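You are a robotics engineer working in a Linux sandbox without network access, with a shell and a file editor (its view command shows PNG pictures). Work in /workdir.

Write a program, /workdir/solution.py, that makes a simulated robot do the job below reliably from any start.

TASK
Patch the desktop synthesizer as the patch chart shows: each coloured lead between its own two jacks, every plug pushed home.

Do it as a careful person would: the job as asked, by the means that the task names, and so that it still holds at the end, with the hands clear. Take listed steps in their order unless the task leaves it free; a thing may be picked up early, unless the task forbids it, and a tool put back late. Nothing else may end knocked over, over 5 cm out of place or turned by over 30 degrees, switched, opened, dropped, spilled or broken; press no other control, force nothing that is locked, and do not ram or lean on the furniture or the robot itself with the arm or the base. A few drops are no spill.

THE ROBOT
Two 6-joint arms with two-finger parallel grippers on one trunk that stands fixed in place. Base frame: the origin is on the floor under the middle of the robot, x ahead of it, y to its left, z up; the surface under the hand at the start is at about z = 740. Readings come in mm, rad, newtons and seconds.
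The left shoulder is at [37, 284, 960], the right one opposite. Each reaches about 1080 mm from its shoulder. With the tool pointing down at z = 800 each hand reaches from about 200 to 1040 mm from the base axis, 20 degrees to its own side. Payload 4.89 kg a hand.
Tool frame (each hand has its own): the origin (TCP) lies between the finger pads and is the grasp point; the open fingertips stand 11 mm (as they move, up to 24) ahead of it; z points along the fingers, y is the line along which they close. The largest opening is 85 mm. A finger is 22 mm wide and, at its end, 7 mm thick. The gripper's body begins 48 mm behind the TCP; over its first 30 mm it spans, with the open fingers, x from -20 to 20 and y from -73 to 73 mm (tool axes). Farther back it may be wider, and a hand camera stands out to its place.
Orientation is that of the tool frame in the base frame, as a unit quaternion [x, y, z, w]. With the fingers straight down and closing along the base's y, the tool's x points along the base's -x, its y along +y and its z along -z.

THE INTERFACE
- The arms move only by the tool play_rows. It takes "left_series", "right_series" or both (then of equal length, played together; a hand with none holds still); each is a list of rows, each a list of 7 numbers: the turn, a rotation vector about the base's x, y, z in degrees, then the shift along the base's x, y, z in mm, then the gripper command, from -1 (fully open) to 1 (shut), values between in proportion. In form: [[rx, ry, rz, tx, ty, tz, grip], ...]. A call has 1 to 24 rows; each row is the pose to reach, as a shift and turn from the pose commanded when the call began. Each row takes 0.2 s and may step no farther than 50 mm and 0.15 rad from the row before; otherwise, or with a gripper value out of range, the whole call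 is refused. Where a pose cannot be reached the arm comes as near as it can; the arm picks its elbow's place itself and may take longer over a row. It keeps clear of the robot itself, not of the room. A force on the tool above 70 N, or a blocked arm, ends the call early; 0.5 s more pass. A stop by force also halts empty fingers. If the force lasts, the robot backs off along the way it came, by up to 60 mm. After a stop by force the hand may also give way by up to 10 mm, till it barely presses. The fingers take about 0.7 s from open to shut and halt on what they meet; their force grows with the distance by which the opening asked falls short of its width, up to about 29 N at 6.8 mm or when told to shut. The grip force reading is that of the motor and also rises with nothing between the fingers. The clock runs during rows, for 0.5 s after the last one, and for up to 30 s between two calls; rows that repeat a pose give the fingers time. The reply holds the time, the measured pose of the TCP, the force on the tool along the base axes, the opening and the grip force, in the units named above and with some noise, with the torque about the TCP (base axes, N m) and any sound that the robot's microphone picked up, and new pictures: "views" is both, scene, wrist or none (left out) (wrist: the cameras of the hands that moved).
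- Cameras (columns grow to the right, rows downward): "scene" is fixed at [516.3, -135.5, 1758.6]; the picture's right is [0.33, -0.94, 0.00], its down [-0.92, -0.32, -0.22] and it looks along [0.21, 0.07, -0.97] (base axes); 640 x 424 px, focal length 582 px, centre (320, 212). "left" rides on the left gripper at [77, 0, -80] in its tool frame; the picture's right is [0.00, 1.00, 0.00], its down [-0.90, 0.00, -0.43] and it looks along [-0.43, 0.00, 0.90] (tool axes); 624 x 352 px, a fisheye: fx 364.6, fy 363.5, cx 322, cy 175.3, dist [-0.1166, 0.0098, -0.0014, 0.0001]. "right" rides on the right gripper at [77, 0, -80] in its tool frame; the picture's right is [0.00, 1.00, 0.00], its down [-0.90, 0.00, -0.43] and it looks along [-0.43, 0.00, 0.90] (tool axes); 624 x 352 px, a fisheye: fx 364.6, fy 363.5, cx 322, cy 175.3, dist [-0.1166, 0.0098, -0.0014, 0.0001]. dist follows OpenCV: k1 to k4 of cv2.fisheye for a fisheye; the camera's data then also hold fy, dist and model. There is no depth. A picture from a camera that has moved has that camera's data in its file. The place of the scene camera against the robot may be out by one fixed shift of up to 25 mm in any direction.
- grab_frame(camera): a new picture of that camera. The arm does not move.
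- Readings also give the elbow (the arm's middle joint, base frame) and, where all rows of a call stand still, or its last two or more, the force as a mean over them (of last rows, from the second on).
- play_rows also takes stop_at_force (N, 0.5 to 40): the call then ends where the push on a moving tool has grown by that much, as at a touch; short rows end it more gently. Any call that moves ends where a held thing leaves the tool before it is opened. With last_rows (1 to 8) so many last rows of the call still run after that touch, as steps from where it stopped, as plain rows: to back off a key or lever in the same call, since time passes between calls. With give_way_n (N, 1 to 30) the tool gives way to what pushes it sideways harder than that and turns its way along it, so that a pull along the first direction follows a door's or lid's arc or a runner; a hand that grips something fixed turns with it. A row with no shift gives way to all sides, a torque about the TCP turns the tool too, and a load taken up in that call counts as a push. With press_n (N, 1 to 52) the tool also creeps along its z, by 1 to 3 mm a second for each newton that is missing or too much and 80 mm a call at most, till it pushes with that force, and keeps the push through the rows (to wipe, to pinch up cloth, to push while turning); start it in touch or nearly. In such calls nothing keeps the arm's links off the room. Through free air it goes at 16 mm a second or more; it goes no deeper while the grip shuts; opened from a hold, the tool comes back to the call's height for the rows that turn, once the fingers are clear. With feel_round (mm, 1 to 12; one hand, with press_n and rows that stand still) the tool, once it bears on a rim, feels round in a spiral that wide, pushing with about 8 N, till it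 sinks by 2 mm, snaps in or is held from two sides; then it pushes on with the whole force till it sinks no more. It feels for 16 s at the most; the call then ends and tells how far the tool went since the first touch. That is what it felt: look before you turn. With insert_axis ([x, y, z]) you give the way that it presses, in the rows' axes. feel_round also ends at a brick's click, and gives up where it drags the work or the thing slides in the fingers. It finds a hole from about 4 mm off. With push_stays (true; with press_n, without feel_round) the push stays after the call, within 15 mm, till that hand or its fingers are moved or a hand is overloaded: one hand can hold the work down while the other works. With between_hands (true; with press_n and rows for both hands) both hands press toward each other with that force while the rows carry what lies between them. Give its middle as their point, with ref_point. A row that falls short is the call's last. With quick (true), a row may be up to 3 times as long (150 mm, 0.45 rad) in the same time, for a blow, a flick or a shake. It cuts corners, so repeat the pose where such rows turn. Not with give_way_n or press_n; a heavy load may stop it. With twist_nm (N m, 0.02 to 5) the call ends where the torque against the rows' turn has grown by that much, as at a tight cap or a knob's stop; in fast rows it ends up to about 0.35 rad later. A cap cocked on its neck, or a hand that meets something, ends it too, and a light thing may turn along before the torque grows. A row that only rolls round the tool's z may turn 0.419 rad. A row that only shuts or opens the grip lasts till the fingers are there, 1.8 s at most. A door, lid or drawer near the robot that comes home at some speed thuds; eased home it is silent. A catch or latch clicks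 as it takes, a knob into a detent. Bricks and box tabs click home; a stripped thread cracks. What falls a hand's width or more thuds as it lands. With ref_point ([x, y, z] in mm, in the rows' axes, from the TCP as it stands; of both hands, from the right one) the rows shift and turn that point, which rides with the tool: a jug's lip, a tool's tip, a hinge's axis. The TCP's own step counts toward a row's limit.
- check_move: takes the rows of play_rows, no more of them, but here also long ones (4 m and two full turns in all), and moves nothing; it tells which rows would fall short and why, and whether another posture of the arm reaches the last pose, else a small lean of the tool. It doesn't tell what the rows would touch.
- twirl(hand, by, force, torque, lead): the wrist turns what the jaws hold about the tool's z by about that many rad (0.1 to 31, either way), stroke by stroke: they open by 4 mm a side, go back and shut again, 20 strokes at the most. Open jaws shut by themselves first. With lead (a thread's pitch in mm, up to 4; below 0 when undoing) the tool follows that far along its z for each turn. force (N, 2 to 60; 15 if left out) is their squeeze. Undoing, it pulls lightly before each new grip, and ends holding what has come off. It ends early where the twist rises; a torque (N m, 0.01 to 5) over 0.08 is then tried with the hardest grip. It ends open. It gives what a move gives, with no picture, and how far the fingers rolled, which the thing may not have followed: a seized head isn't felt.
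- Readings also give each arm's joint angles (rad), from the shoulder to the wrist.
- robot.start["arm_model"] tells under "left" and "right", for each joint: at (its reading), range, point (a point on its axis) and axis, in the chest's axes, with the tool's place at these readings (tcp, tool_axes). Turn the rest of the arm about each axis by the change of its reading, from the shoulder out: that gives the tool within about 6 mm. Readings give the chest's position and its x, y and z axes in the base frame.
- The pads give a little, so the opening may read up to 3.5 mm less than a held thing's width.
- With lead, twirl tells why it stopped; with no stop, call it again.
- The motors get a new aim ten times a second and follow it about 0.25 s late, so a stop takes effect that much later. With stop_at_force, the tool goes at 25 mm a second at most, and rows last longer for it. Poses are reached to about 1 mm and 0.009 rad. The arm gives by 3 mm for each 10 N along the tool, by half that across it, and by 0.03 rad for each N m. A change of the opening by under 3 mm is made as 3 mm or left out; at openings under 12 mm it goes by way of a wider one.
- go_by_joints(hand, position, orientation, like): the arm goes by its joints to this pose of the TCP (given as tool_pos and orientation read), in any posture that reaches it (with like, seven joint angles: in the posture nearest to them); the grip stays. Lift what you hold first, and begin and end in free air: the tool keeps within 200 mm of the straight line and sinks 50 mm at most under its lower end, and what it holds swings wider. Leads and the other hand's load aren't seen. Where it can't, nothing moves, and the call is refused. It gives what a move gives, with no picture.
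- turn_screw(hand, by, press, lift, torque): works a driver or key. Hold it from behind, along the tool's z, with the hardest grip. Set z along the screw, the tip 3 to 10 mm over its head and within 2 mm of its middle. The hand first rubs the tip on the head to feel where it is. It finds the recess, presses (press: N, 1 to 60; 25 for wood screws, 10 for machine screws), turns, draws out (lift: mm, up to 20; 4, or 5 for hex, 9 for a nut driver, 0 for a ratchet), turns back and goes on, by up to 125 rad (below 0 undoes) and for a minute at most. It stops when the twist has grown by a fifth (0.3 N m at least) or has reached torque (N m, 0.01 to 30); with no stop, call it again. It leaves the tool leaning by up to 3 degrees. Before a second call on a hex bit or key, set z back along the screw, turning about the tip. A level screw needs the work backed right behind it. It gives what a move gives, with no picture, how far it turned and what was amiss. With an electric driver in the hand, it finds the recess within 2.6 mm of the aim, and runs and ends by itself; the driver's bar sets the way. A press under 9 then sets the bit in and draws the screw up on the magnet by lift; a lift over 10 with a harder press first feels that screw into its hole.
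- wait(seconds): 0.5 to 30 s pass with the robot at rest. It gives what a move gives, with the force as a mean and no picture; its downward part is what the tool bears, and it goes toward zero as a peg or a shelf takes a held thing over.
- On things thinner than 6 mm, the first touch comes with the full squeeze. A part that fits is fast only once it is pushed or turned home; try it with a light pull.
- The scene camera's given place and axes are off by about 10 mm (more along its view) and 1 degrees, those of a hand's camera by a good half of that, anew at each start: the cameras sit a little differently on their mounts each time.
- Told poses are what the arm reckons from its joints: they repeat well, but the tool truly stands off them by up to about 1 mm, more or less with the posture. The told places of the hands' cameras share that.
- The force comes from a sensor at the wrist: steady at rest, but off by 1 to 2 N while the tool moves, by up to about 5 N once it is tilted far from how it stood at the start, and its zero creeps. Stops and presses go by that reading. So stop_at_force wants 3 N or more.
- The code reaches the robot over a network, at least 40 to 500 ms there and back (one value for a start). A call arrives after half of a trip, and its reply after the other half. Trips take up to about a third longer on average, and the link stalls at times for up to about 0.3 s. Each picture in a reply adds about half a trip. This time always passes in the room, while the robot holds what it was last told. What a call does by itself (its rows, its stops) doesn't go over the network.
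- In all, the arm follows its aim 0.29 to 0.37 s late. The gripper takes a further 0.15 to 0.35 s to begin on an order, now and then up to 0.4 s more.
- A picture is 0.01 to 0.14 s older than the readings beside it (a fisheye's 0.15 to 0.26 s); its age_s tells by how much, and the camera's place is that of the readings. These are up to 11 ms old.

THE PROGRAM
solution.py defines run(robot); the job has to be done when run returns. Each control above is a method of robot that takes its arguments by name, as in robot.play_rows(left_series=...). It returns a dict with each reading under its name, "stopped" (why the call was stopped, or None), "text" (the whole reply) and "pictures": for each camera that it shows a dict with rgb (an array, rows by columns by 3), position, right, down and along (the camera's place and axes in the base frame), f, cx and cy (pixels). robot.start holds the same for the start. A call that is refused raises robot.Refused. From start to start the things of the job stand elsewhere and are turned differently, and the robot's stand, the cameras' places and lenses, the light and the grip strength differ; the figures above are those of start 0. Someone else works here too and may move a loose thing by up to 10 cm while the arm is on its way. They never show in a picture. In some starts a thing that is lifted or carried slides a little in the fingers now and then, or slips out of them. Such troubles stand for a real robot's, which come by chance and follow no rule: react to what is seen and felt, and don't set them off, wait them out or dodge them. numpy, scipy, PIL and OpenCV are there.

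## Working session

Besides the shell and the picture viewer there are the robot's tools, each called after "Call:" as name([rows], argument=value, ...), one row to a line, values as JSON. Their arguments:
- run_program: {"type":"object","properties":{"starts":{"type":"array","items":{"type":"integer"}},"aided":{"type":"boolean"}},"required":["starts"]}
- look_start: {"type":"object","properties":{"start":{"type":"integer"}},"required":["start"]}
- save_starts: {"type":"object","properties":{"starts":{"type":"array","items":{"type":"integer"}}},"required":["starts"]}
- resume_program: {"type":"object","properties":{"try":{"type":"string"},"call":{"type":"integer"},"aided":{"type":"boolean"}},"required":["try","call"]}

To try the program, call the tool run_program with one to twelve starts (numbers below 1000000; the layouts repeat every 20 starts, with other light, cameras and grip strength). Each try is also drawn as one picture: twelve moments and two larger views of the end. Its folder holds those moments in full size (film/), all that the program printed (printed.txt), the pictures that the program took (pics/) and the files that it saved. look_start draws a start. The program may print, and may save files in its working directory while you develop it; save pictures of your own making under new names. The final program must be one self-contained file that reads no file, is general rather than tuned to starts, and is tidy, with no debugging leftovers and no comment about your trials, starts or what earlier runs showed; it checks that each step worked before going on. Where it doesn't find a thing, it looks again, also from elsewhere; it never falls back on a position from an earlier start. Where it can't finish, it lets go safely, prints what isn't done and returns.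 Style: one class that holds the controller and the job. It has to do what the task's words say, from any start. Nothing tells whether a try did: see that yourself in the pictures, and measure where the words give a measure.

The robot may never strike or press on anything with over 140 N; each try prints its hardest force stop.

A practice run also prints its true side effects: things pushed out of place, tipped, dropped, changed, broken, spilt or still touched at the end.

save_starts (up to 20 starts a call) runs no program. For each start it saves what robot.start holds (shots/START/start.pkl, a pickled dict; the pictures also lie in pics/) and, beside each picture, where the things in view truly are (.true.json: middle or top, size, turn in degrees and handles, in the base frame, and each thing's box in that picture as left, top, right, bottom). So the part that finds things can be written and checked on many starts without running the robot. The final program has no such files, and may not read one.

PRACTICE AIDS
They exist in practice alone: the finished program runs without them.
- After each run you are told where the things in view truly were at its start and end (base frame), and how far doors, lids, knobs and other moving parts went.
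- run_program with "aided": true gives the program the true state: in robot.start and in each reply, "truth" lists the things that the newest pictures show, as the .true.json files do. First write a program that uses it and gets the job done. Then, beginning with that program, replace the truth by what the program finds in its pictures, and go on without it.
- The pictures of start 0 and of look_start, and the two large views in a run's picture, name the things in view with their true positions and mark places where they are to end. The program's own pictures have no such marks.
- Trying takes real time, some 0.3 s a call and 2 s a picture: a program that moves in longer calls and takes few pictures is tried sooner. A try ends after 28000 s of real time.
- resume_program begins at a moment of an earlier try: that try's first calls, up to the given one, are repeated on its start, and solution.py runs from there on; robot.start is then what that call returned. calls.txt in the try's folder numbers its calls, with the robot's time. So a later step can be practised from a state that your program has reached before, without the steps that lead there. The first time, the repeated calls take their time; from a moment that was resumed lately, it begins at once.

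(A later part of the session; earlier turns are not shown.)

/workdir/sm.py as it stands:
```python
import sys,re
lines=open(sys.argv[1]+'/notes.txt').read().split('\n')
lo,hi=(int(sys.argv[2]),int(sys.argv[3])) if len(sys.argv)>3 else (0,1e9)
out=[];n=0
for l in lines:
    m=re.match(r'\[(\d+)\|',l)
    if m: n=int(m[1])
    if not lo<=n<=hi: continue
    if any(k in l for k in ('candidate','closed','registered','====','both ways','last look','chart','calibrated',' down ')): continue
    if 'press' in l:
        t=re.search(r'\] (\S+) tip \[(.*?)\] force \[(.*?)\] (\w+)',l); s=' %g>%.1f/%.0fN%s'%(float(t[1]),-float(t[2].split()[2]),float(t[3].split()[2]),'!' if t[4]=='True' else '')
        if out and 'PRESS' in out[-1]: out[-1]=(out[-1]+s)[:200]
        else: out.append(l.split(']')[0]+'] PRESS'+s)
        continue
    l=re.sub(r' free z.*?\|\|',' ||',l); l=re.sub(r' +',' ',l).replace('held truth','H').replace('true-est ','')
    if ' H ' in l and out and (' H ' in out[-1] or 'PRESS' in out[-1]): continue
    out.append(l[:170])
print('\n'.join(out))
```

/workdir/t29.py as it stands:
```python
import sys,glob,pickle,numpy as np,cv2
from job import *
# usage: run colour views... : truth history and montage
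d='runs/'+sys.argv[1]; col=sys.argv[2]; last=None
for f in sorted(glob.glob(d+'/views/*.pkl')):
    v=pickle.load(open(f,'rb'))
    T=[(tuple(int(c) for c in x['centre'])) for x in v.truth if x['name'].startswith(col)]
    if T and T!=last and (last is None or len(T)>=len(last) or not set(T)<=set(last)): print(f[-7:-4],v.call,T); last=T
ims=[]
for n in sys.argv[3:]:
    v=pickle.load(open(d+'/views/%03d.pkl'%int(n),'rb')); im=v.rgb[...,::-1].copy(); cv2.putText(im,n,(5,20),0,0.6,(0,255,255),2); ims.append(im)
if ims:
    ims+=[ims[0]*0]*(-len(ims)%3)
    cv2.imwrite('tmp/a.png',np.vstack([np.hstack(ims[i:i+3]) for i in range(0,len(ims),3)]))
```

View /workdir/tmp/a.png

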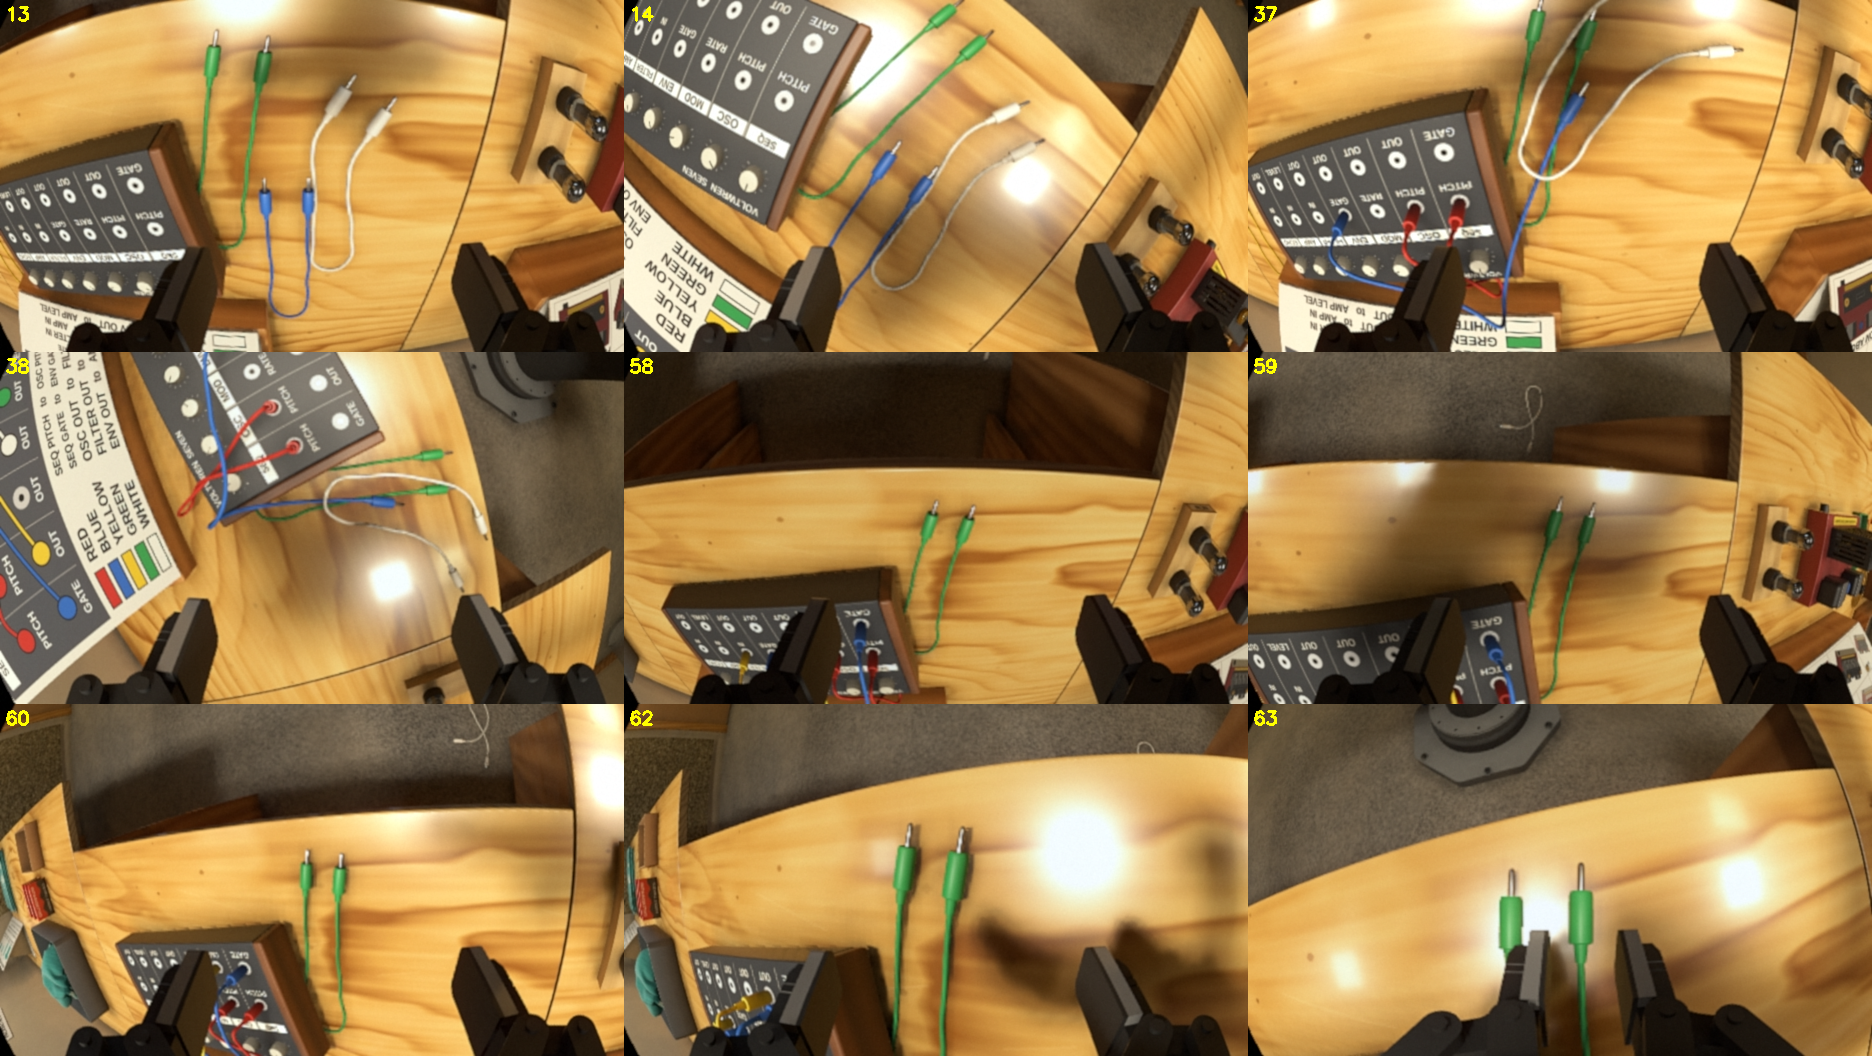

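```bash
cd /workdir && python3 sm.py runs/025_start69 290 560 | grep -v "PRESS\|seat z\|felt\|route 0\|relocated" | cut -c1-170 | head -70; python3 t29.py 025_start69 white | head -30
```

```text
[296|699|v64] examined green mid [688.7 237.2 745.9] head 168 el 0.0 sc 0.87 [0.86 0.86] || gre along -1.8 side -0.0 z -0.1 tilt 90
[296|699|v64] grasp left slant 33 depth 5 side_z 0.00 cost -2.6
[301|710|v65] PLAY a move fell short (stopped in row 1 (left hand): the force on the tool passed its limit at 70 N (the readings are from after the stop); the commanded p
[301|710|v65] TROUBLE advance a move fell short (stopped in row 1 (left hand): the force on the tool passed its limit at 70 N (the readings are from after the stop); the 
[312|751|v71] examined green mid [688.1 236.9 745.9] head 164 el 0.0 sc 0.91 [0.89 0.9 ] || gre along -1.3 side 0.2 z -0.1 tilt 90
[312|751|v71] grasp left slant 33 depth 5 side_z 0.00 cost -2.2
[318|764|v72] draw 141.40 29
[320|772|v72] place [617. 199.65 745.9 ] 210 bare 1.00 rating 0.89 cost 19.46
[329|809|v72] insert green (4, 1) yaw -3.36
[333|831|v72] H gre [-0.37 0.26 -1.27] tilt 7 yaw 85.00 est tilt 5.9 open 11.50
[349|852|v73] pushed 14.00 True
[361|885|v78] examined green mid [639.5 180.7 751.2] head 164 el -21.9 sc 0.90 [0.88 0.88] || gre along -2.0 side -0.6 z 1.5 tilt 70
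[361|885|v78] grasp left slant 39 depth 8 side_z 0.00 cost -8.0
[367|902|v79] swing [0. 0. 0.]
[371|922|v79] insert green (5, 0) yaw 26.64
[375|937|v79] H gre [ 0.43 -0.43 -1.3 ] tilt 8 yaw -54.00 est tilt 0.4 open 11.10
[401|971|v80] pushed 14.77 True
[423|1045|v93] TROUBLE advance the left hand can't look at [747. 193. 768.]
[434|1088|v101] examined white mid [660.5 206.4 749.7] head 178 el -10.3 sc 0.70 [0.75 0.64] || whi along -2.0 side -0.5 z 2.4 tilt 79
[434|1088|v101] grasp left slant 33 depth 8 side_z 0.00 cost -5.0
[439|1103|v102] TROUBLE advance the fingers met something beside the white plug
[451|1154|v110] examined white mid [661.3 206.7 749.5] head 178 el -8.1 sc 0.75 [0.82 0.68] || whi along -1.6 side -0.8 z 2.2 tilt 81
[451|1154|v110] grasp left slant 39 depth 6.5 side_z -0.21 cost -4.0
[457|1169|v111] place [618.84 229.88 745.9 ] 210 bare 1.00 rating 0.96 cost 4.04
[460|1192|v111] PLAY a move fell short (stopped in row 4 (left hand): the held thing left the tool; the commanded pose is now the measured one)
[460|1192|v111] TROUBLE advance a move fell short (stopped in row 4 (left hand): the held thing left the tool; the commanded pose is now the measured one)
[472|1234|v120] examined white mid [870.3 225.5 749.8] head 159 el 10.4 sc 0.88 [0.87 0.84] || whi along -0.9 side -0.6 z 2.1 tilt 100
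[472|1234|v120] grasp left slant -10 depth 6.5 side_z 0.00 cost 21.6
[478|1252|v121] place [729.69 328.71 745.9 ] 150 bare 1.00 rating 0.96 cost 6.31
[490|1301|v126] examined white mid [750.3 305.1 745.9] head 168 el 0.0 sc 0.83 [0.82 0.81] || whi along -2.4 side 0.0 z -0.1 tilt 90
[490|1301|v126] grasp left slant 39 depth 5 side_z 0.00 cost -6.0
[495|1313|v127] place [681.22 271.48 745.9 ] 180 bare 1.00 rating 0.96 cost 10.31
[503|1349|v127] insert white (3, 1) yaw -3.39
[507|1368|v127] H whi [ 0.22 0.35 -1.69] tilt 1 yaw -177.00 est tilt 0.3 open 11.50
[526|1393|v128] pushed 13.86 True
[547|1462|v140] TROUBLE advance the left hand can't look at [820. 185. 783.]
001 2 [(819, 348, 743), (704, 380, 746), (700, 340, 746)]
038 125 [(771, 188, 764), (673, 230, 754), (661, 212, 752)]
039 155 [(775, 191, 761), (673, 232, 753), (662, 213, 750)]
045 170 [(772, 181, 783), (672, 228, 752), (665, 194, 748)]
046 200 [(780, 189, 771), (674, 229, 748), (666, 196, 747)]
066 306 [(779, 192, 762), (666, 224, 747), (667, 196, 747)]
073 333 [(775, 192, 762), (657, 206, 747), (665, 192, 747)]
103 443 [(776, 192, 762), (658, 206, 747), (664, 190, 747)]
112 463 [(823, 123, 814), (867, 226, 748), (750, 142, 798)]
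122 486 [(763, 188, 817), (746, 306, 746), (759, 137, 796)]
128 507 [(762, 118, 817), (726, 14, 844), (798, 181, 762)]
129 534 [(761, 118, 805), (726, 12, 800), (798, 181, 762)]
```

```bash
cd /workdir && ls && wc -l p0_head.py p1_job.py p2_dev.py && cat p0_head.py
```

```text
__pycache__
base.py
cam.py
dataset.py
dry.py
job.py
lib.py
mk.sh
mont.py
mt.py
p0_head.py
p1_job.py
p2_dev.py
p3_res.py
pics
plan_view.py
pr.py
pr2.py
runs
shots
sm.py
solution.py
start0
stats.py
t1.py
t10.py
t11.py
t12.py
t13.py
t14.py
t15.py
t16.py
t17.py
t18.py
t19.py
t2.py
t20.py
t21.py
t22.py
t23.py
t24.py
t25.py
t26.py
t27.py
t28.py
t29.py
t3.py
t4.py
t5.py
t6.py
t7.py
t8.py
t9.py
tmp
vis.py
vw.py
x1.py
x2.py
  515 p0_head.py
 1034 p1_job.py
   67 p2_dev.py
 1616 total
"""Patch the desktop synthesizer as its chart shows. Lengths are in mm, forces in N, angles in degrees."""
from itertools import combinations, permutations, product
from types import SimpleNamespace

import cv2
import numpy as np
from scipy.optimize import least_squares, minimize
from scipy.spatial.transform import Rotation

HANDS = ("left", "right")
SIDE, OTHER = {"left": 1.0, "right": -1.0}, {"left": "right", "right": "left"}
UP, LEVEL = np.array([0.0, 0.0, 1.0]), np.array([1.0, 1.0, 0.0])
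TOOL_DOWN = np.diag([-1.0, 1.0, -1.0])
CAMERA_AT = np.array([77.0, 0.0, -80.0])
CAMERA_AXES = Rotation.from_euler("YZ", [-25.5, 90], degrees=True).as_matrix()
WIDE, NARROW, TIGHT, LOOSE, SHUT = 85.0, 24.0, 18.5, 15.5, 0.0
FINGER_TIP, FINGER_HALF = 24.3, 11.0

TABLE = 740.0
SYNTH_HALF = np.array([90.0, 162.0, 25.0])
JACKS = list(product(range(7), range(2)))
JACK_AT = np.array([[-12.0 - 48.0 * row, 42.0 * (3 - column), 0.0] for column, row in JACKS])
CHART_LEAN = 30.0
CHART_DOTS = np.array([[0.0, 55.4 * (3 - column), 203.5 - 63.5 * row] for column, row in JACKS])
FEET, FOOT_RADIUS = np.array([[x, y, -50.0] for x in (-65, 65) for y in (-125, 125)]), 11.0
DESK_HALF, DESK_DEPTH = 490.0, 352.0  # how far the desk reaches beside and before the chart

COLOURS = ("red", "blue", "yellow", "green", "white")
PIN, BODY, BOOT, PLUG_RADIUS = 14.0, 24.0, 10.0, 5.9
LOOP = 205.0  # how far a lead that is folded in two reaches behind its plugs
SPAN = 340.0  # how far apart a lead's plugs may be held
TETHER = 250.0  # how far a loose plug may lie from the jack that the lead's other end goes to
HANG = 345.0  # how far a lead hangs below the plug by which it is held
PECKS = [(0, 0)] + [(x * way, y) for x, y in ((1.4, 0), (2.8, 0), (0.7, 1.3), (0.7, -1.3), (4.2, 0), (2.1, 1.3), (2.1, -1.3),
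                                              (5.6, 0)) for way in (-1, 1)]
SWEEPS = (None, 180, 90, 270, 150)  # for each try at a jack, the side from which it is swept beforehand
SLANTS_TO_PLUG, SLANTS_TO_MOVE = (50, 45, 55, 60, 39, 33, 27), (10, 0, 20, -10, 30, -20, 40, 50, 60)


# Geometry

def unit(v):
    v = np.asarray(v, float)
    return v / np.maximum(length(v)[..., None], 1e-9)


def length(v):
    return np.linalg.norm(v, axis=-1)


def turn(axes, *degrees):
    angles = np.stack(np.broadcast_arrays(*degrees), -1)
    matrices = Rotation.from_euler(axes, angles.reshape(-1, len(axes)), degrees=True).as_matrix()
    return matrices.reshape(angles.shape[:-1] + (3, 3))


def from_rotvec(v):
    return Rotation.from_rotvec(v).as_matrix()


def rotvec(matrix):
    return Rotation.from_matrix(matrix).as_rotvec()


def ramp(value, zero, one):
    return np.clip((value - zero) / (one - zero), 0, 1)


def circle(count):
    around = np.arange(count) * 2 * np.pi / count
    return np.stack([np.cos(around), np.sin(around), 0 * around], 1)


def sphere(count):
    z = np.linspace(-1, 1, count)
    around = np.arange(count) * np.pi * (3 - np.sqrt(5))
    return np.stack([np.sqrt(1 - z * z) * np.cos(around), np.sqrt(1 - z * z) * np.sin(around), z], 1)


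def plane_points(origin, axes, half_x, half_y, step):
    """A raster of points on the plane through origin that the first two axes span."""
    a, b = np.meshgrid(np.arange(-half_x, half_x + step / 2, step),
                       np.arange(-half_y, half_y + step / 2, step), indexing="ij")
    return origin + a[..., None] * axes[:, 0] + b[..., None] * axes[:, 1]


def box(origin, axes, low, high):
    low, high = np.array(low, float), np.array(high, float)
    return origin + axes @ (low + high) / 2, axes, (high - low) / 2


def box_distance(boxes, points):
    """Signed distance from each point to the nearest box."""
    nearest = np.full(points.shape[:-1], np.inf)
    for centre, axes, half in boxes:
        beyond = abs((points - centre) @ axes) - half
        nearest = np.minimum(nearest, length(np.maximum(beyond, 0)) + np.minimum(beyond.max(-1), 0))
    return nearest


# The hand and the arm

def hand_shape(opening):
    """Spheres (x, y, z, radius in the tool frame) that cover the finger pads, and the rest of the hand."""
    half = opening / 2
    tip = FINGER_TIP - 13.3 * ramp(opening, 11, WIDE) ** 2
    pads = [(x, side * (half + y), tip - z, 0) for x in (-FINGER_HALF, FINGER_HALF) for side in (-1, 1)
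            for y, z in ((0, 0), (7, 0), (0, 9), (7, 6), (13, 9))]
    rest = [(x, side * (half + y), tip - z, 3) for x in (-10, 10) for side in (-1, 1)
            for y in (2, 12) for z in (20, 29, 38)]
    rest += [(x, side * y, z, 9) for x in (-11, 11) for side in (-1, 1) for z in np.arange(-24, -100, -10.0)
             for y in np.linspace(half + 6, np.interp(z, [-70, -24], [58 + half / 5, half + 21]), 4)]
    rest += [(0, 0, z, 41) for z in (-95, -120, -145, -170)] + [(0, 0, z, 54) for z in (-205, -242)]
    rest += [(83, 0, -98, 21), (60, 0, -110, 14)]
    rest += [(-46, y, z, 12) for y in (-11, 11) for z in (-94, -113)]
    return np.array(pads, float), np.array(rest, float)


def arm_posture(shoulder, side, tcp, axes):
    """For tool poses: the arm's azimuth and three wrist angles, its stretch, and points along the wrist."""
    wrist = tcp - 242 * axes[..., 2]
    out = wrist - shoulder
    azimuth = np.degrees(np.arctan2(out[:, 1], out[:, 0]) + side * np.arcsin(np.minimum(133.3 / length(out[:, :2]), 1)))
    plane = turn("z", azimuth)
    angles = Rotation.from_matrix(plane.transpose(0, 2, 1) @ axes @ TOOL_DOWN).as_euler("YXZ", degrees=True)
    bend = wrist - 99.7 * turn("ZY", azimuth, angles[:, 0])[..., 0]
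    forearm = bend + side * 133.3 * plane[..., 1]
    links = np.stack([(wrist + bend) / 2, bend, (bend + forearm) / 2, forearm,
                      forearm + 90 * unit(shoulder - forearm)], 1)
    return np.column_stack([azimuth, angles]), length(forearm - shoulder), links


def gaze(eye, target, yaw):
    """Tool pose that puts the hand camera at eye, looking at target, the hand facing yaw."""
    along = unit(target - eye)
    right = turn("z", yaw)[:, 1]
    right = unit(right - along * (right @ along))
    axes = np.array([right, np.cross(along, right), along]).T @ CAMERA_AXES.T
    return eye - axes @ CAMERA_AT, axes


def hold_on_plug(slant, depth, back=2.0):
    """A plug's shoulder and pin direction in the tool frame, for fingers that slant toward its pin.

    The pads' leading corner reaches depth past the plug's axis; the other stays back behind its shoulder.
    """
    pin, across = turn("y", -slant)[:, [0, 2]].T
    along = np.array([FINGER_HALF, 0, FINGER_TIP]) @ pin + back
    beside = np.array([-FINGER_HALF, 0, FINGER_TIP]) @ across - depth
    return SimpleNamespace(shoulder=along * pin + beside * across, pin=pin)


def tool_pose(hold, shoulder, pin, side):
    """The tool pose that brings a held plug to shoulder and pin, with the fingers closing along side."""
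    there, here = (np.array([p, s, np.cross(p, s)]).T for p, s in ((pin, side), (hold.pin, [0, 1, 0])))
    axes = there @ here.T
    return shoulder - axes @ hold.shoulder, axes


def pin_pose(site, depth, offset=(0, 0)):
    """The tool pose that has the held plug's tip at a depth under a jack's mouth, and off its middle by offset."""
    return tool_pose(site.hold, site.mouth + site.axes @ [*offset, PIN - depth], -UP, site.axes[:, 1])


# Cameras

def make_view(picture):
    """A picture with its camera's told pose and lens."""
    u, _, vt = np.linalg.svd(np.array([picture["right"], picture["down"], picture["along"]], float).T)
    return SimpleNamespace(
        rgb=picture["rgb"], pos=np.array(picture["position"], float), axes=u @ vt,
        focal=np.array([picture["f"], picture.get("fy", picture["f"])]),
        centre=np.array([picture["cx"], picture["cy"]]),
        dist=picture["dist"] if picture.get("model") == "fisheye" else None)


def remounted(view, mount):
    """The view with its camera shifted and turned on its mount."""
    return SimpleNamespace(**{**vars(view), "pos": view.pos + view.axes @ mount[:3],
                              "axes": view.axes @ from_rotvec(np.radians(mount[3:]))})


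def project(view, points):
    local = (points - view.pos) @ view.axes
    radius = np.maximum(np.hypot(local[..., 0], local[..., 1]), 1e-9)
    angle = np.minimum(np.arctan2(radius, local[..., 2]), 1.4)
    spread = np.tan(angle) if view.dist is None else angle * np.polyval([*view.dist[::-1], 1], angle ** 2)
    return local[..., :2] * (spread / radius)[..., None] * view.focal + view.centre


def sample(image, pixels, outside=0):
    flat = pixels.astype(np.float32).reshape(-1, 2)
    grid = np.resize(flat, (len(flat) // 1024 + 1, 1024, 2))
    values = cv2.remap(image, grid, None, cv2.INTER_LINEAR, borderValue=(outside,) * 4)
    return values.reshape((-1,) + image.shape[2:])[:len(flat)].reshape(pixels.shape[:-1] + image.shape[2:])


def peaks(response, points, window, least):
    """Local maxima of a raster, placed to a fraction of its step."""
    top = (response >= cv2.dilate(response, np.ones((window, window), np.uint8))) & (response > least)
    top[[0, -1]] = top[:, [0, -1]] = False
    i, j = np.nonzero(top)
    found = points[i, j]
    for di, dj in ((1, 0), (0, 1)):
        before, at, after = response[i - di, j - dj], response[i, j], response[i + di, j + dj]
        shift = (before - after) / (2 * (before + after - 2 * at) - 1e-9)
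        found = found + shift[:, None] * (points[di, dj] - points[0, 0])
    return found


def disc(radius):
    return cv2.getStructuringElement(cv2.MORPH_ELLIPSE, (2 * int(radius) + 1,) * 2)


# The synthesizer: its pose is [x, y, z of the panel, yaw]

def jack_points(synth):
    return synth[:3] + JACK_AT @ turn("z", synth[3]).T


def wall_distance(synth, points):
    """How far points lie outside the synthesizer as seen from above; below zero inside."""
    return box_distance([(synth[:3], turn("z", synth[3]), SYNTH_HALF * [1, 1, 100])], points)


def loop_distance(plugs, points):
    """How far points lie from the middle line of a lead that is folded in two."""
    start, pin = np.mean([plug.middle for plug in plugs], axis=0), unit(sum(plug.pin for plug in plugs))
    behind = np.clip((start - points) @ pin, 0, LOOP - 20)
    return length((points - start + behind[..., None] * pin) * LEVEL)


def find_rings(view, points, step, least):
    """The middles of bright jack rings on a raster of points."""
    grey = sample(np.log(view.rgb.mean(2, dtype=np.float32) + 10), project(view, points), 3.5)
    radius = np.hypot(*np.meshgrid(*[np.arange(-int(11 / step), int(11 / step) + 1) * step] * 2))
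    ring = (ramp(radius, 8 + step / 2, 8 - step / 2) * ramp(radius, 2.2 - step / 2, 2.2 + step / 2)).astype(np.float32)
    ring -= ring.mean()
    mean = cv2.blur(grey, ring.shape)
    spread = np.sqrt(np.maximum(cv2.blur(grey * grey, ring.shape) - mean * mean, 0.01))
    response = cv2.filter2D(grey, -1, ring) / (spread * ring.std() * ring.size)
    return peaks(response, points, 2 * int(7.5 / step) + 1, least)


def find_synth(view, around, reach):
    """Search a view for the grid of jacks; gives how many jacks support it, and the pose."""
    rings = find_rings(view, plane_points(around, np.eye(3), *reach, 1.5), 1.5, 0.7)
    grey = view.rgb.mean(2, dtype=np.float32)
    best = (0, None)
    gaps = rings[:, None] - rings[None]
    for a, b in zip(*np.nonzero(abs(length(gaps) - 42) < 3)):
        yaw = np.degrees(np.arctan2(-gaps[a, b, 0], gaps[a, b, 1]))
        for offset in JACK_AT if abs(yaw) < 60 else ():
            synth = np.append(rings[a] - turn("z", yaw) @ offset, yaw)
            for _ in range(2):
                distance = length(jack_points(synth)[:, None] - rings)
                hit = distance.min(1) < 7
                if hit.sum() < 4:
                    break
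                model, seen = JACK_AT[hit] @ [1, 1j, 0], rings[distance.argmin(1)[hit]] @ [1, 1j, 0]
                spin = np.angle(np.vdot(model - model.mean(), seen - seen.mean()))
                middle = seen.mean() - model.mean() * np.exp(1j * spin)
                synth = np.array([middle.real, middle.imag, around[2], np.degrees(spin)])
            else:
                # The bright name strip behind the far row, and the dark panel before it, fix row and column.
                strip, panel = (sample(grey, project(view, jack_points(synth)[::2] + turn("z", synth[3]) @ [x, y, 0]))
                                for x, y in ((33, 15), (16, 12)))
                support = hit.sum() + 0.5 * np.sum(strip > 1.5 * panel + 5)
                if support > best[0]:
                    best = (support, synth)
    return best


def jack_sightings(view, synth, within=17, least=0.82):
    """Indices and pixels of the jacks that a view shows near where they are expected."""
    axes = turn("z", synth[3])
    rings = find_rings(view, plane_points(synth[:3] + axes @ [-36, 0, 0], axes, 54, 156, 0.5), 0.5, least)
    if not len(rings):
        return np.zeros(0, int), np.zeros((0, 2))
    distance = length(jack_points(synth)[:, None] - rings)
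    index = np.flatnonzero(distance.min(1) < within)
    return index, project(view, rings[distance.argmin(1)[index]])


def follow_synth(view, synth, index, pixels):
    """The synthesizer's pose, slid and turned on the desk to suit some sighted jacks."""
    def moved(x):
        return synth + [x[0], x[1], 0, x[2]]

    def misfit(x):
        return np.append(project(view, jack_points(moved(x))[index]) - pixels, x * [0.05, 0.05, 0.2])

    return moved(least_squares(misfit, np.zeros(3), loss="soft_l1", f_scale=1.5).x)


def calibrate(views, synth):
    """The camera's true seat on the hand, and the synthesizer's pose, from several views of its jacks."""
    mount = np.zeros(6)
    for _ in range(2):
        seen = [(view, *jack_sightings(remounted(view, mount), synth)) for view in views]

        def misfit(x):
            jacks = jack_points(x[6:])
            errors = [(project(remounted(view, x[:6]), jacks[index]) - pixels).ravel() for view, index, pixels in seen]
            return np.concatenate(errors + [x[:3] / 30, x[3:6] / 3, [3 * (x[8] - TABLE - 2 * SYNTH_HALF[2])]])

        fit = least_squares(misfit, np.concatenate([mount, synth]), loss="soft_l1", f_scale=0.3)
        mount, synth = fit.x[:6], fit.x[6:]
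    columns = {JACKS[jack][0] for _, index, _ in seen for jack in index}
    good = len(columns) == 7 and sum(len(index) >= 4 for _, index, _ in seen) >= 3 and np.median(abs(fit.fun)) < 0.5
    return mount, synth, good


def finger_offset(view, tcp, axes):
    """How far along the tool's y the middle between the fingers appears to lie, by their mirrored edges."""
    across, shifts, out = np.arange(-20, 20.01, 0.1), np.arange(-2.5, 2.51, 0.05), np.arange(3, 15, 0.1)
    flank = tcp + np.stack(np.broadcast_arrays(FINGER_HALF, across, np.arange(-5.0, 22)[:, None]), -1) @ axes.T
    image = cv2.GaussianBlur(sample(np.log(view.rgb.astype(np.float32) + 12), project(view, flank)), (0, 0), 2, sigmaY=0.1)
    edges = np.sqrt(np.median(length(np.gradient(image, axis=1)), axis=0))
    match = [np.corrcoef(np.interp(y - out, across, edges), np.interp(y + out, across, edges))[0, 1] for y in shifts]
    return shifts[np.argmax(match)] if max(match) > 0.6 else 0.0


def colour_cast(views, synth):
    """What white looks like to a camera, taken from the jack rings."""
    rims = jack_points(synth)[:, None] + 5.2 * circle(12)
    colours = np.concatenate([sample(view.rgb, project(view, rims)).reshape(-1, 3) for view in views])
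    colours = colours[(colours.max(1) < 250) & (colours.max(1) > 110)].astype(np.float32)
    return np.median(colours / colours[:, :1], axis=0)


# Colours and the chart: its pose is [x, y of the card's lower edge, yaw]

def shades(view):
    """Per pixel: the balanced red, green and blue, and how warm and how lime the hue is."""
    balanced = cv2.GaussianBlur(view.rgb.astype(np.float32), (0, 0), 0.6) / view.cast
    r, g, b = np.moveaxis(balanced / np.percentile(balanced[..., 0], 85), 2, 0)
    total = r + g + b + 0.1
    return r, g, b, (r - g) / total, (g - b) / total


def likeness(view, colour):
    """Per pixel, how much it has a lead's colour."""
    r, g, b, warm, lime = shades(view)
    if colour == "white":
        like = ramp(abs(warm) + abs(lime), 0.18, 0.06) * ramp(b, 0.36, 0.56)
    elif colour == "red":
        like = ramp(warm - 1.2 * abs(lime), 0.02, 0.2)
    elif colour == "blue":
        like = ramp(-lime - 0.3 * warm, 0.02, 0.16) * ramp(b - r, 0.05, 0.16)
    elif colour == "green":
        like = ramp(np.minimum(-warm, 1.5 * lime), -0.02, 0.14)
    else:
        like = ramp(lime - 0.7 * abs(warm), 0.11, 0.19)
    return (like * ramp(r + g + b, 0.1, 0.3)).astype(np.float32)


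def paleness(view):
    """Per pixel, how much paler it is than the desk round it; NaN in glare and where all is pale."""
    balanced = np.minimum(cv2.GaussianBlur(view.rgb.astype(np.float32), (0, 0), 0.6) / view.cast, 255) + 4
    tint = np.log(balanced.max(2) / balanced.min(2))
    around = cv2.medianBlur(np.clip(tint * 150, 0, 255).astype(np.uint8), 2 * int(22 * view.scale) + 1) / 150
    pale = ramp((around - tint) / np.maximum(around - 0.1, 0.1), 0.12, 0.45)
    pale *= ramp(balanced[..., 2] / np.percentile(balanced[..., 0], 85), 0.1, 0.2)
    # The blurred edge of a blue or green lead on the wood looks pale, too.
    pale *= 1 - cv2.dilate(ramp(np.maximum(likeness(view, "blue"), likeness(view, "green")), 0.2, 0.6), disc(2))
    glare = cv2.morphologyEx(((pale > 0.3) | (around < 0.25)).astype(np.uint8), cv2.MORPH_OPEN, disc(14 * view.scale))
    return np.where((around < 0.25) | (glare > 0), np.nan, pale).astype(np.float32)


def open_desk(view, colour):
    """Per pixel, 1 where it shows the wooden desk or the lead of that colour."""
    r, _, _, warm, lime = shades(view)
    wood = (r > 0.3) & (warm > 0.03) & (warm < 0.25) & (lime > 0.04) & (likeness(view, "yellow") < 0.5)
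    own = cv2.dilate((likeness(view, colour) > 0.5).astype(np.uint8), disc(2)) > 0
    return ((wood | own) & (view.fingers == 0)).astype(np.float32)


def chart_frame(chart):
    return np.array([chart[0], chart[1], TABLE + 54]), turn("ZY", chart[2], CHART_LEAN)


def read_chart(view, synth):
    """The chart's pose and, for each colour, the two jacks that it marks; None where that isn't plain."""
    bright = np.log(cv2.GaussianBlur(view.rgb.max(2).astype(np.float32), (0, 0), 1) + 10)
    rim = CHART_DOTS[:, None] + circle(6)[:, [2, 0, 1]] * np.array([6.5, 14])[:, None, None, None]

    def contrast(chart, shifts=np.zeros((1, 3))):
        origin, axes = chart_frame(chart)
        levels = sample(bright, project(view, origin + rim @ axes.T + shifts[:, None, None, None]), 4)
        return np.clip(np.mean(levels[:, 0] - levels[:, 1], -1), -0.2, 0.6).mean(-1)

    shifts = plane_points(np.zeros(3), np.eye(3), 120, 160, 5).reshape(-1, 3)
    guesses = [np.array([synth[0] + 180, synth[1], yaw]) for yaw in (-10, -5, 0, 5, 10)]
    scores = np.array([contrast(guess, shifts) for guess in guesses])
    best, shift = np.unravel_index(scores.argmax(), scores.shape)
    start = guesses[best] + shifts[shift]
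    chart = minimize(lambda x: -contrast(x)[0], start, method="Nelder-Mead",
                     options={"initial_simplex": start + np.vstack([np.zeros(3), 3 * np.eye(3)]), "maxfev": 150}).x
    origin, axes = chart_frame(chart)
    dots = CHART_DOTS[:, None] + circle(6)[:, [2, 0, 1]] * np.array([1.5, 6])[:, None, None, None]
    patch = {}
    for colour in COLOURS:
        fill = sample(likeness(view, colour), project(view, origin + dots @ axes.T)).mean(-1).min(0)
        first, second, third = np.argsort(-fill)[:3]
        if fill[second] < 0.5 or fill[third] > 0.7 * fill[second]:
            return None
        patch[colour] = sorted([int(first), int(second)])
    return (chart, patch) if len(set(sum(patch.values(), []))) == 2 * len(COLOURS) else None


# Plugs: a sight is a view and its likeness to one colour, NaN where the view can't tell

def plug_at(shoulder, pin, **more):
    return SimpleNamespace(shoulder=shoulder, pin=pin, middle=shoulder - BODY / 2 * pin, **more)


def credit(plugs):
    """How plainly the first of some plugs was seen."""
    return plugs[0].credit if plugs else 0


def outline_match(sights, shoulders, pins, step):
    """Seen coverage, expected coverage and weights round plug poses: each is poses by sights by samples."""
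    s, t = (a.ravel() for a in np.meshgrid(np.arange(-44, PIN + 12, step * 1.3), np.arange(-10, 10.1, step)))
    results = []
    for view, like in sights:
        ray = unit(shoulders - 15 * pins - view.pos)
        cosine = np.sum(ray * pins, -1, keepdims=True)
        sine = np.sqrt(np.maximum(1 - cosine ** 2, 0.04))
        points = shoulders[:, None] + s[:, None] * pins[:, None] + t[:, None] * unit(np.cross(pins, ray))[:, None]
        cap = np.sqrt(np.maximum(PLUG_RADIUS ** 2 - t ** 2, 0)) * abs(cosine)
        body = np.minimum(PLUG_RADIUS - abs(t), (BODY / 2 - abs(s + BODY / 2)) * sine + cap)
        tail = np.minimum(np.interp(s, [-BODY - BOOT - 1, -BODY - BOOT, -BODY], [1.8, 2.4, 3.6]) - abs(t), -s - 12)
        seen = sample(like, project(view, points), np.nan)
        metal = (s > 0) & (s < PIN + 2) & (abs(t) < 2.5) & (body < 0)
        weight = np.isfinite(seen) * sine * np.interp(s, [-44, -34, 6, 10], [0.2, 1, 1, 0.5]) * ~metal
        results.append((np.nan_to_num(seen), ramp(np.maximum(body, tail), -0.6 * step, 0.6 * step), weight))
    return np.moveaxis(np.array(results), 0, 2)


def overlap(seen, expected, weight):
    common, either = (np.sum(join(seen, expected) * weight, (-2, -1)) for join in (np.minimum, np.maximum))
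    return common / (either + 0.01 * seen.shape[-1])


def fit_outline(sights, pose, steps, prior):
    """Fit the parameters of pose(x), which gives shoulder and pin, to a plug's outlines."""
    def misfit(x):
        shoulder, pin = pose(x)
        seen, expected, weight = outline_match(sights, shoulder[None], pin[None], 1.0)
        return np.concatenate([((seen - expected) * np.sqrt(weight)).ravel(), prior(x)])

    def slopes(x):
        return np.array([(misfit(x + d) - misfit(x - d)) / (2 * d.max()) for d in np.diag(steps)]).T

    shoulder, pin = pose(least_squares(misfit, np.zeros(len(steps)), slopes, x_scale=steps, max_nfev=20, xtol=1e-3).x)
    match = outline_match(sights, shoulder[None], pin[None], 1.0)
    return plug_at(shoulder, pin, score=overlap(*match)[0], scores=overlap(*match[:, :, :, None])[0])


def fit_plug(sights, shoulder, pin, floor):
    """Refine a loose plug's pose; it is taken to lie flat on the floor where that fits about as well."""
    middle = shoulder - BODY / 2 * pin

    def free(x):
        direction = unit(pin + x[3:])
        return middle + x[:3] + BODY / 2 * direction, direction

    def flat(x):
        direction = turn("z", x[2]) @ unit(pin * LEVEL)
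        return np.array([middle[0] + x[0], middle[1] + x[1], floor + PLUG_RADIUS]) + BODY / 2 * direction, direction

    plug = fit_outline(sights, free, [0.4] * 3 + [0.02] * 3, lambda x: [*0.02 * x[:3], x[3:] @ pin])
    middle, pin = plug.middle, plug.pin
    if middle[2] < floor + PLUG_RADIUS + 4 and abs(pin[2]) < 0.25:
        lying = fit_outline(sights, flat, [0.4, 0.4, 1], lambda x: 0.02 * x)
        lying.free = plug  # dev
        if lying.score > plug.score - 0.035 or middle[2] < floor + PLUG_RADIUS + 2.4 * (abs(pin[2]) < 0.08):
            return lying
    return plug


def orient_plug(sights, middle, floor):
    """The plug pose about a point that fits the sights best."""
    pins = np.tile(np.vstack([sphere(200), circle(36)]), (3, 1))
    shoulders = middle + pins * np.repeat([8, 12, 16], len(pins) // 3)[:, None]
    lowest = shoulders[:, 2] + np.minimum(PIN * pins[:, 2], -(BODY + BOOT) * pins[:, 2])
    score = overlap(*outline_match(sights, shoulders, pins, 2.0))
    score -= 0.04 * np.maximum(floor - lowest, 0) + 0.05 * abs(pins[:, 2])
    first = score.argmax()
    second = np.where(pins @ pins[first] < 0, score, -1).argmax()
    return max((fit_plug(sights, shoulders[i], pins[i], floor) for i in (first, second)), key=lambda plug: plug.score)


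def thick_spots(sights, around, reach, allowed):
    """Points where the sights agree on something as thick as a plug, the likeliest first."""
    points = plane_points(np.array([*around[:2], TABLE + PLUG_RADIUS]), np.eye(3), *reach, 1.5)
    offsets = np.vstack([np.zeros(3), 3.5 * sphere(12)])
    rise = np.arange(0, 130, 2.0)
    found = []
    for view, like in sights:
        flat = np.nan_to_num(sample(like, project(view, points), np.nan))
        blobs = cv2.GaussianBlur(flat, (0, 0), 2.8) - 0.7 * cv2.GaussianBlur(flat, (0, 0), 9)
        for blob in peaks(blobs, points, 11, 0.28):
            line = blob + rise[:, None] * (view.pos - blob) / (view.pos - blob)[2]
            fill = np.array([sample(other, project(eye, line[:, None] + offsets), np.nan).mean(1) for eye, other in sights])
            support = (np.where(np.isnan(fill), 0, fill - 0.45).sum(0) + 0.15 * (rise == 0)) * allowed(line)
            if support.max() > 0.3:
                found.append((support.max(), line[support.argmax()]))
    spots = []
    for _, point in sorted(found, key=lambda item: -item[0]):
        if all(length(point - other) > 13 for other in spots):
            spots.append(point)
    return spots
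```

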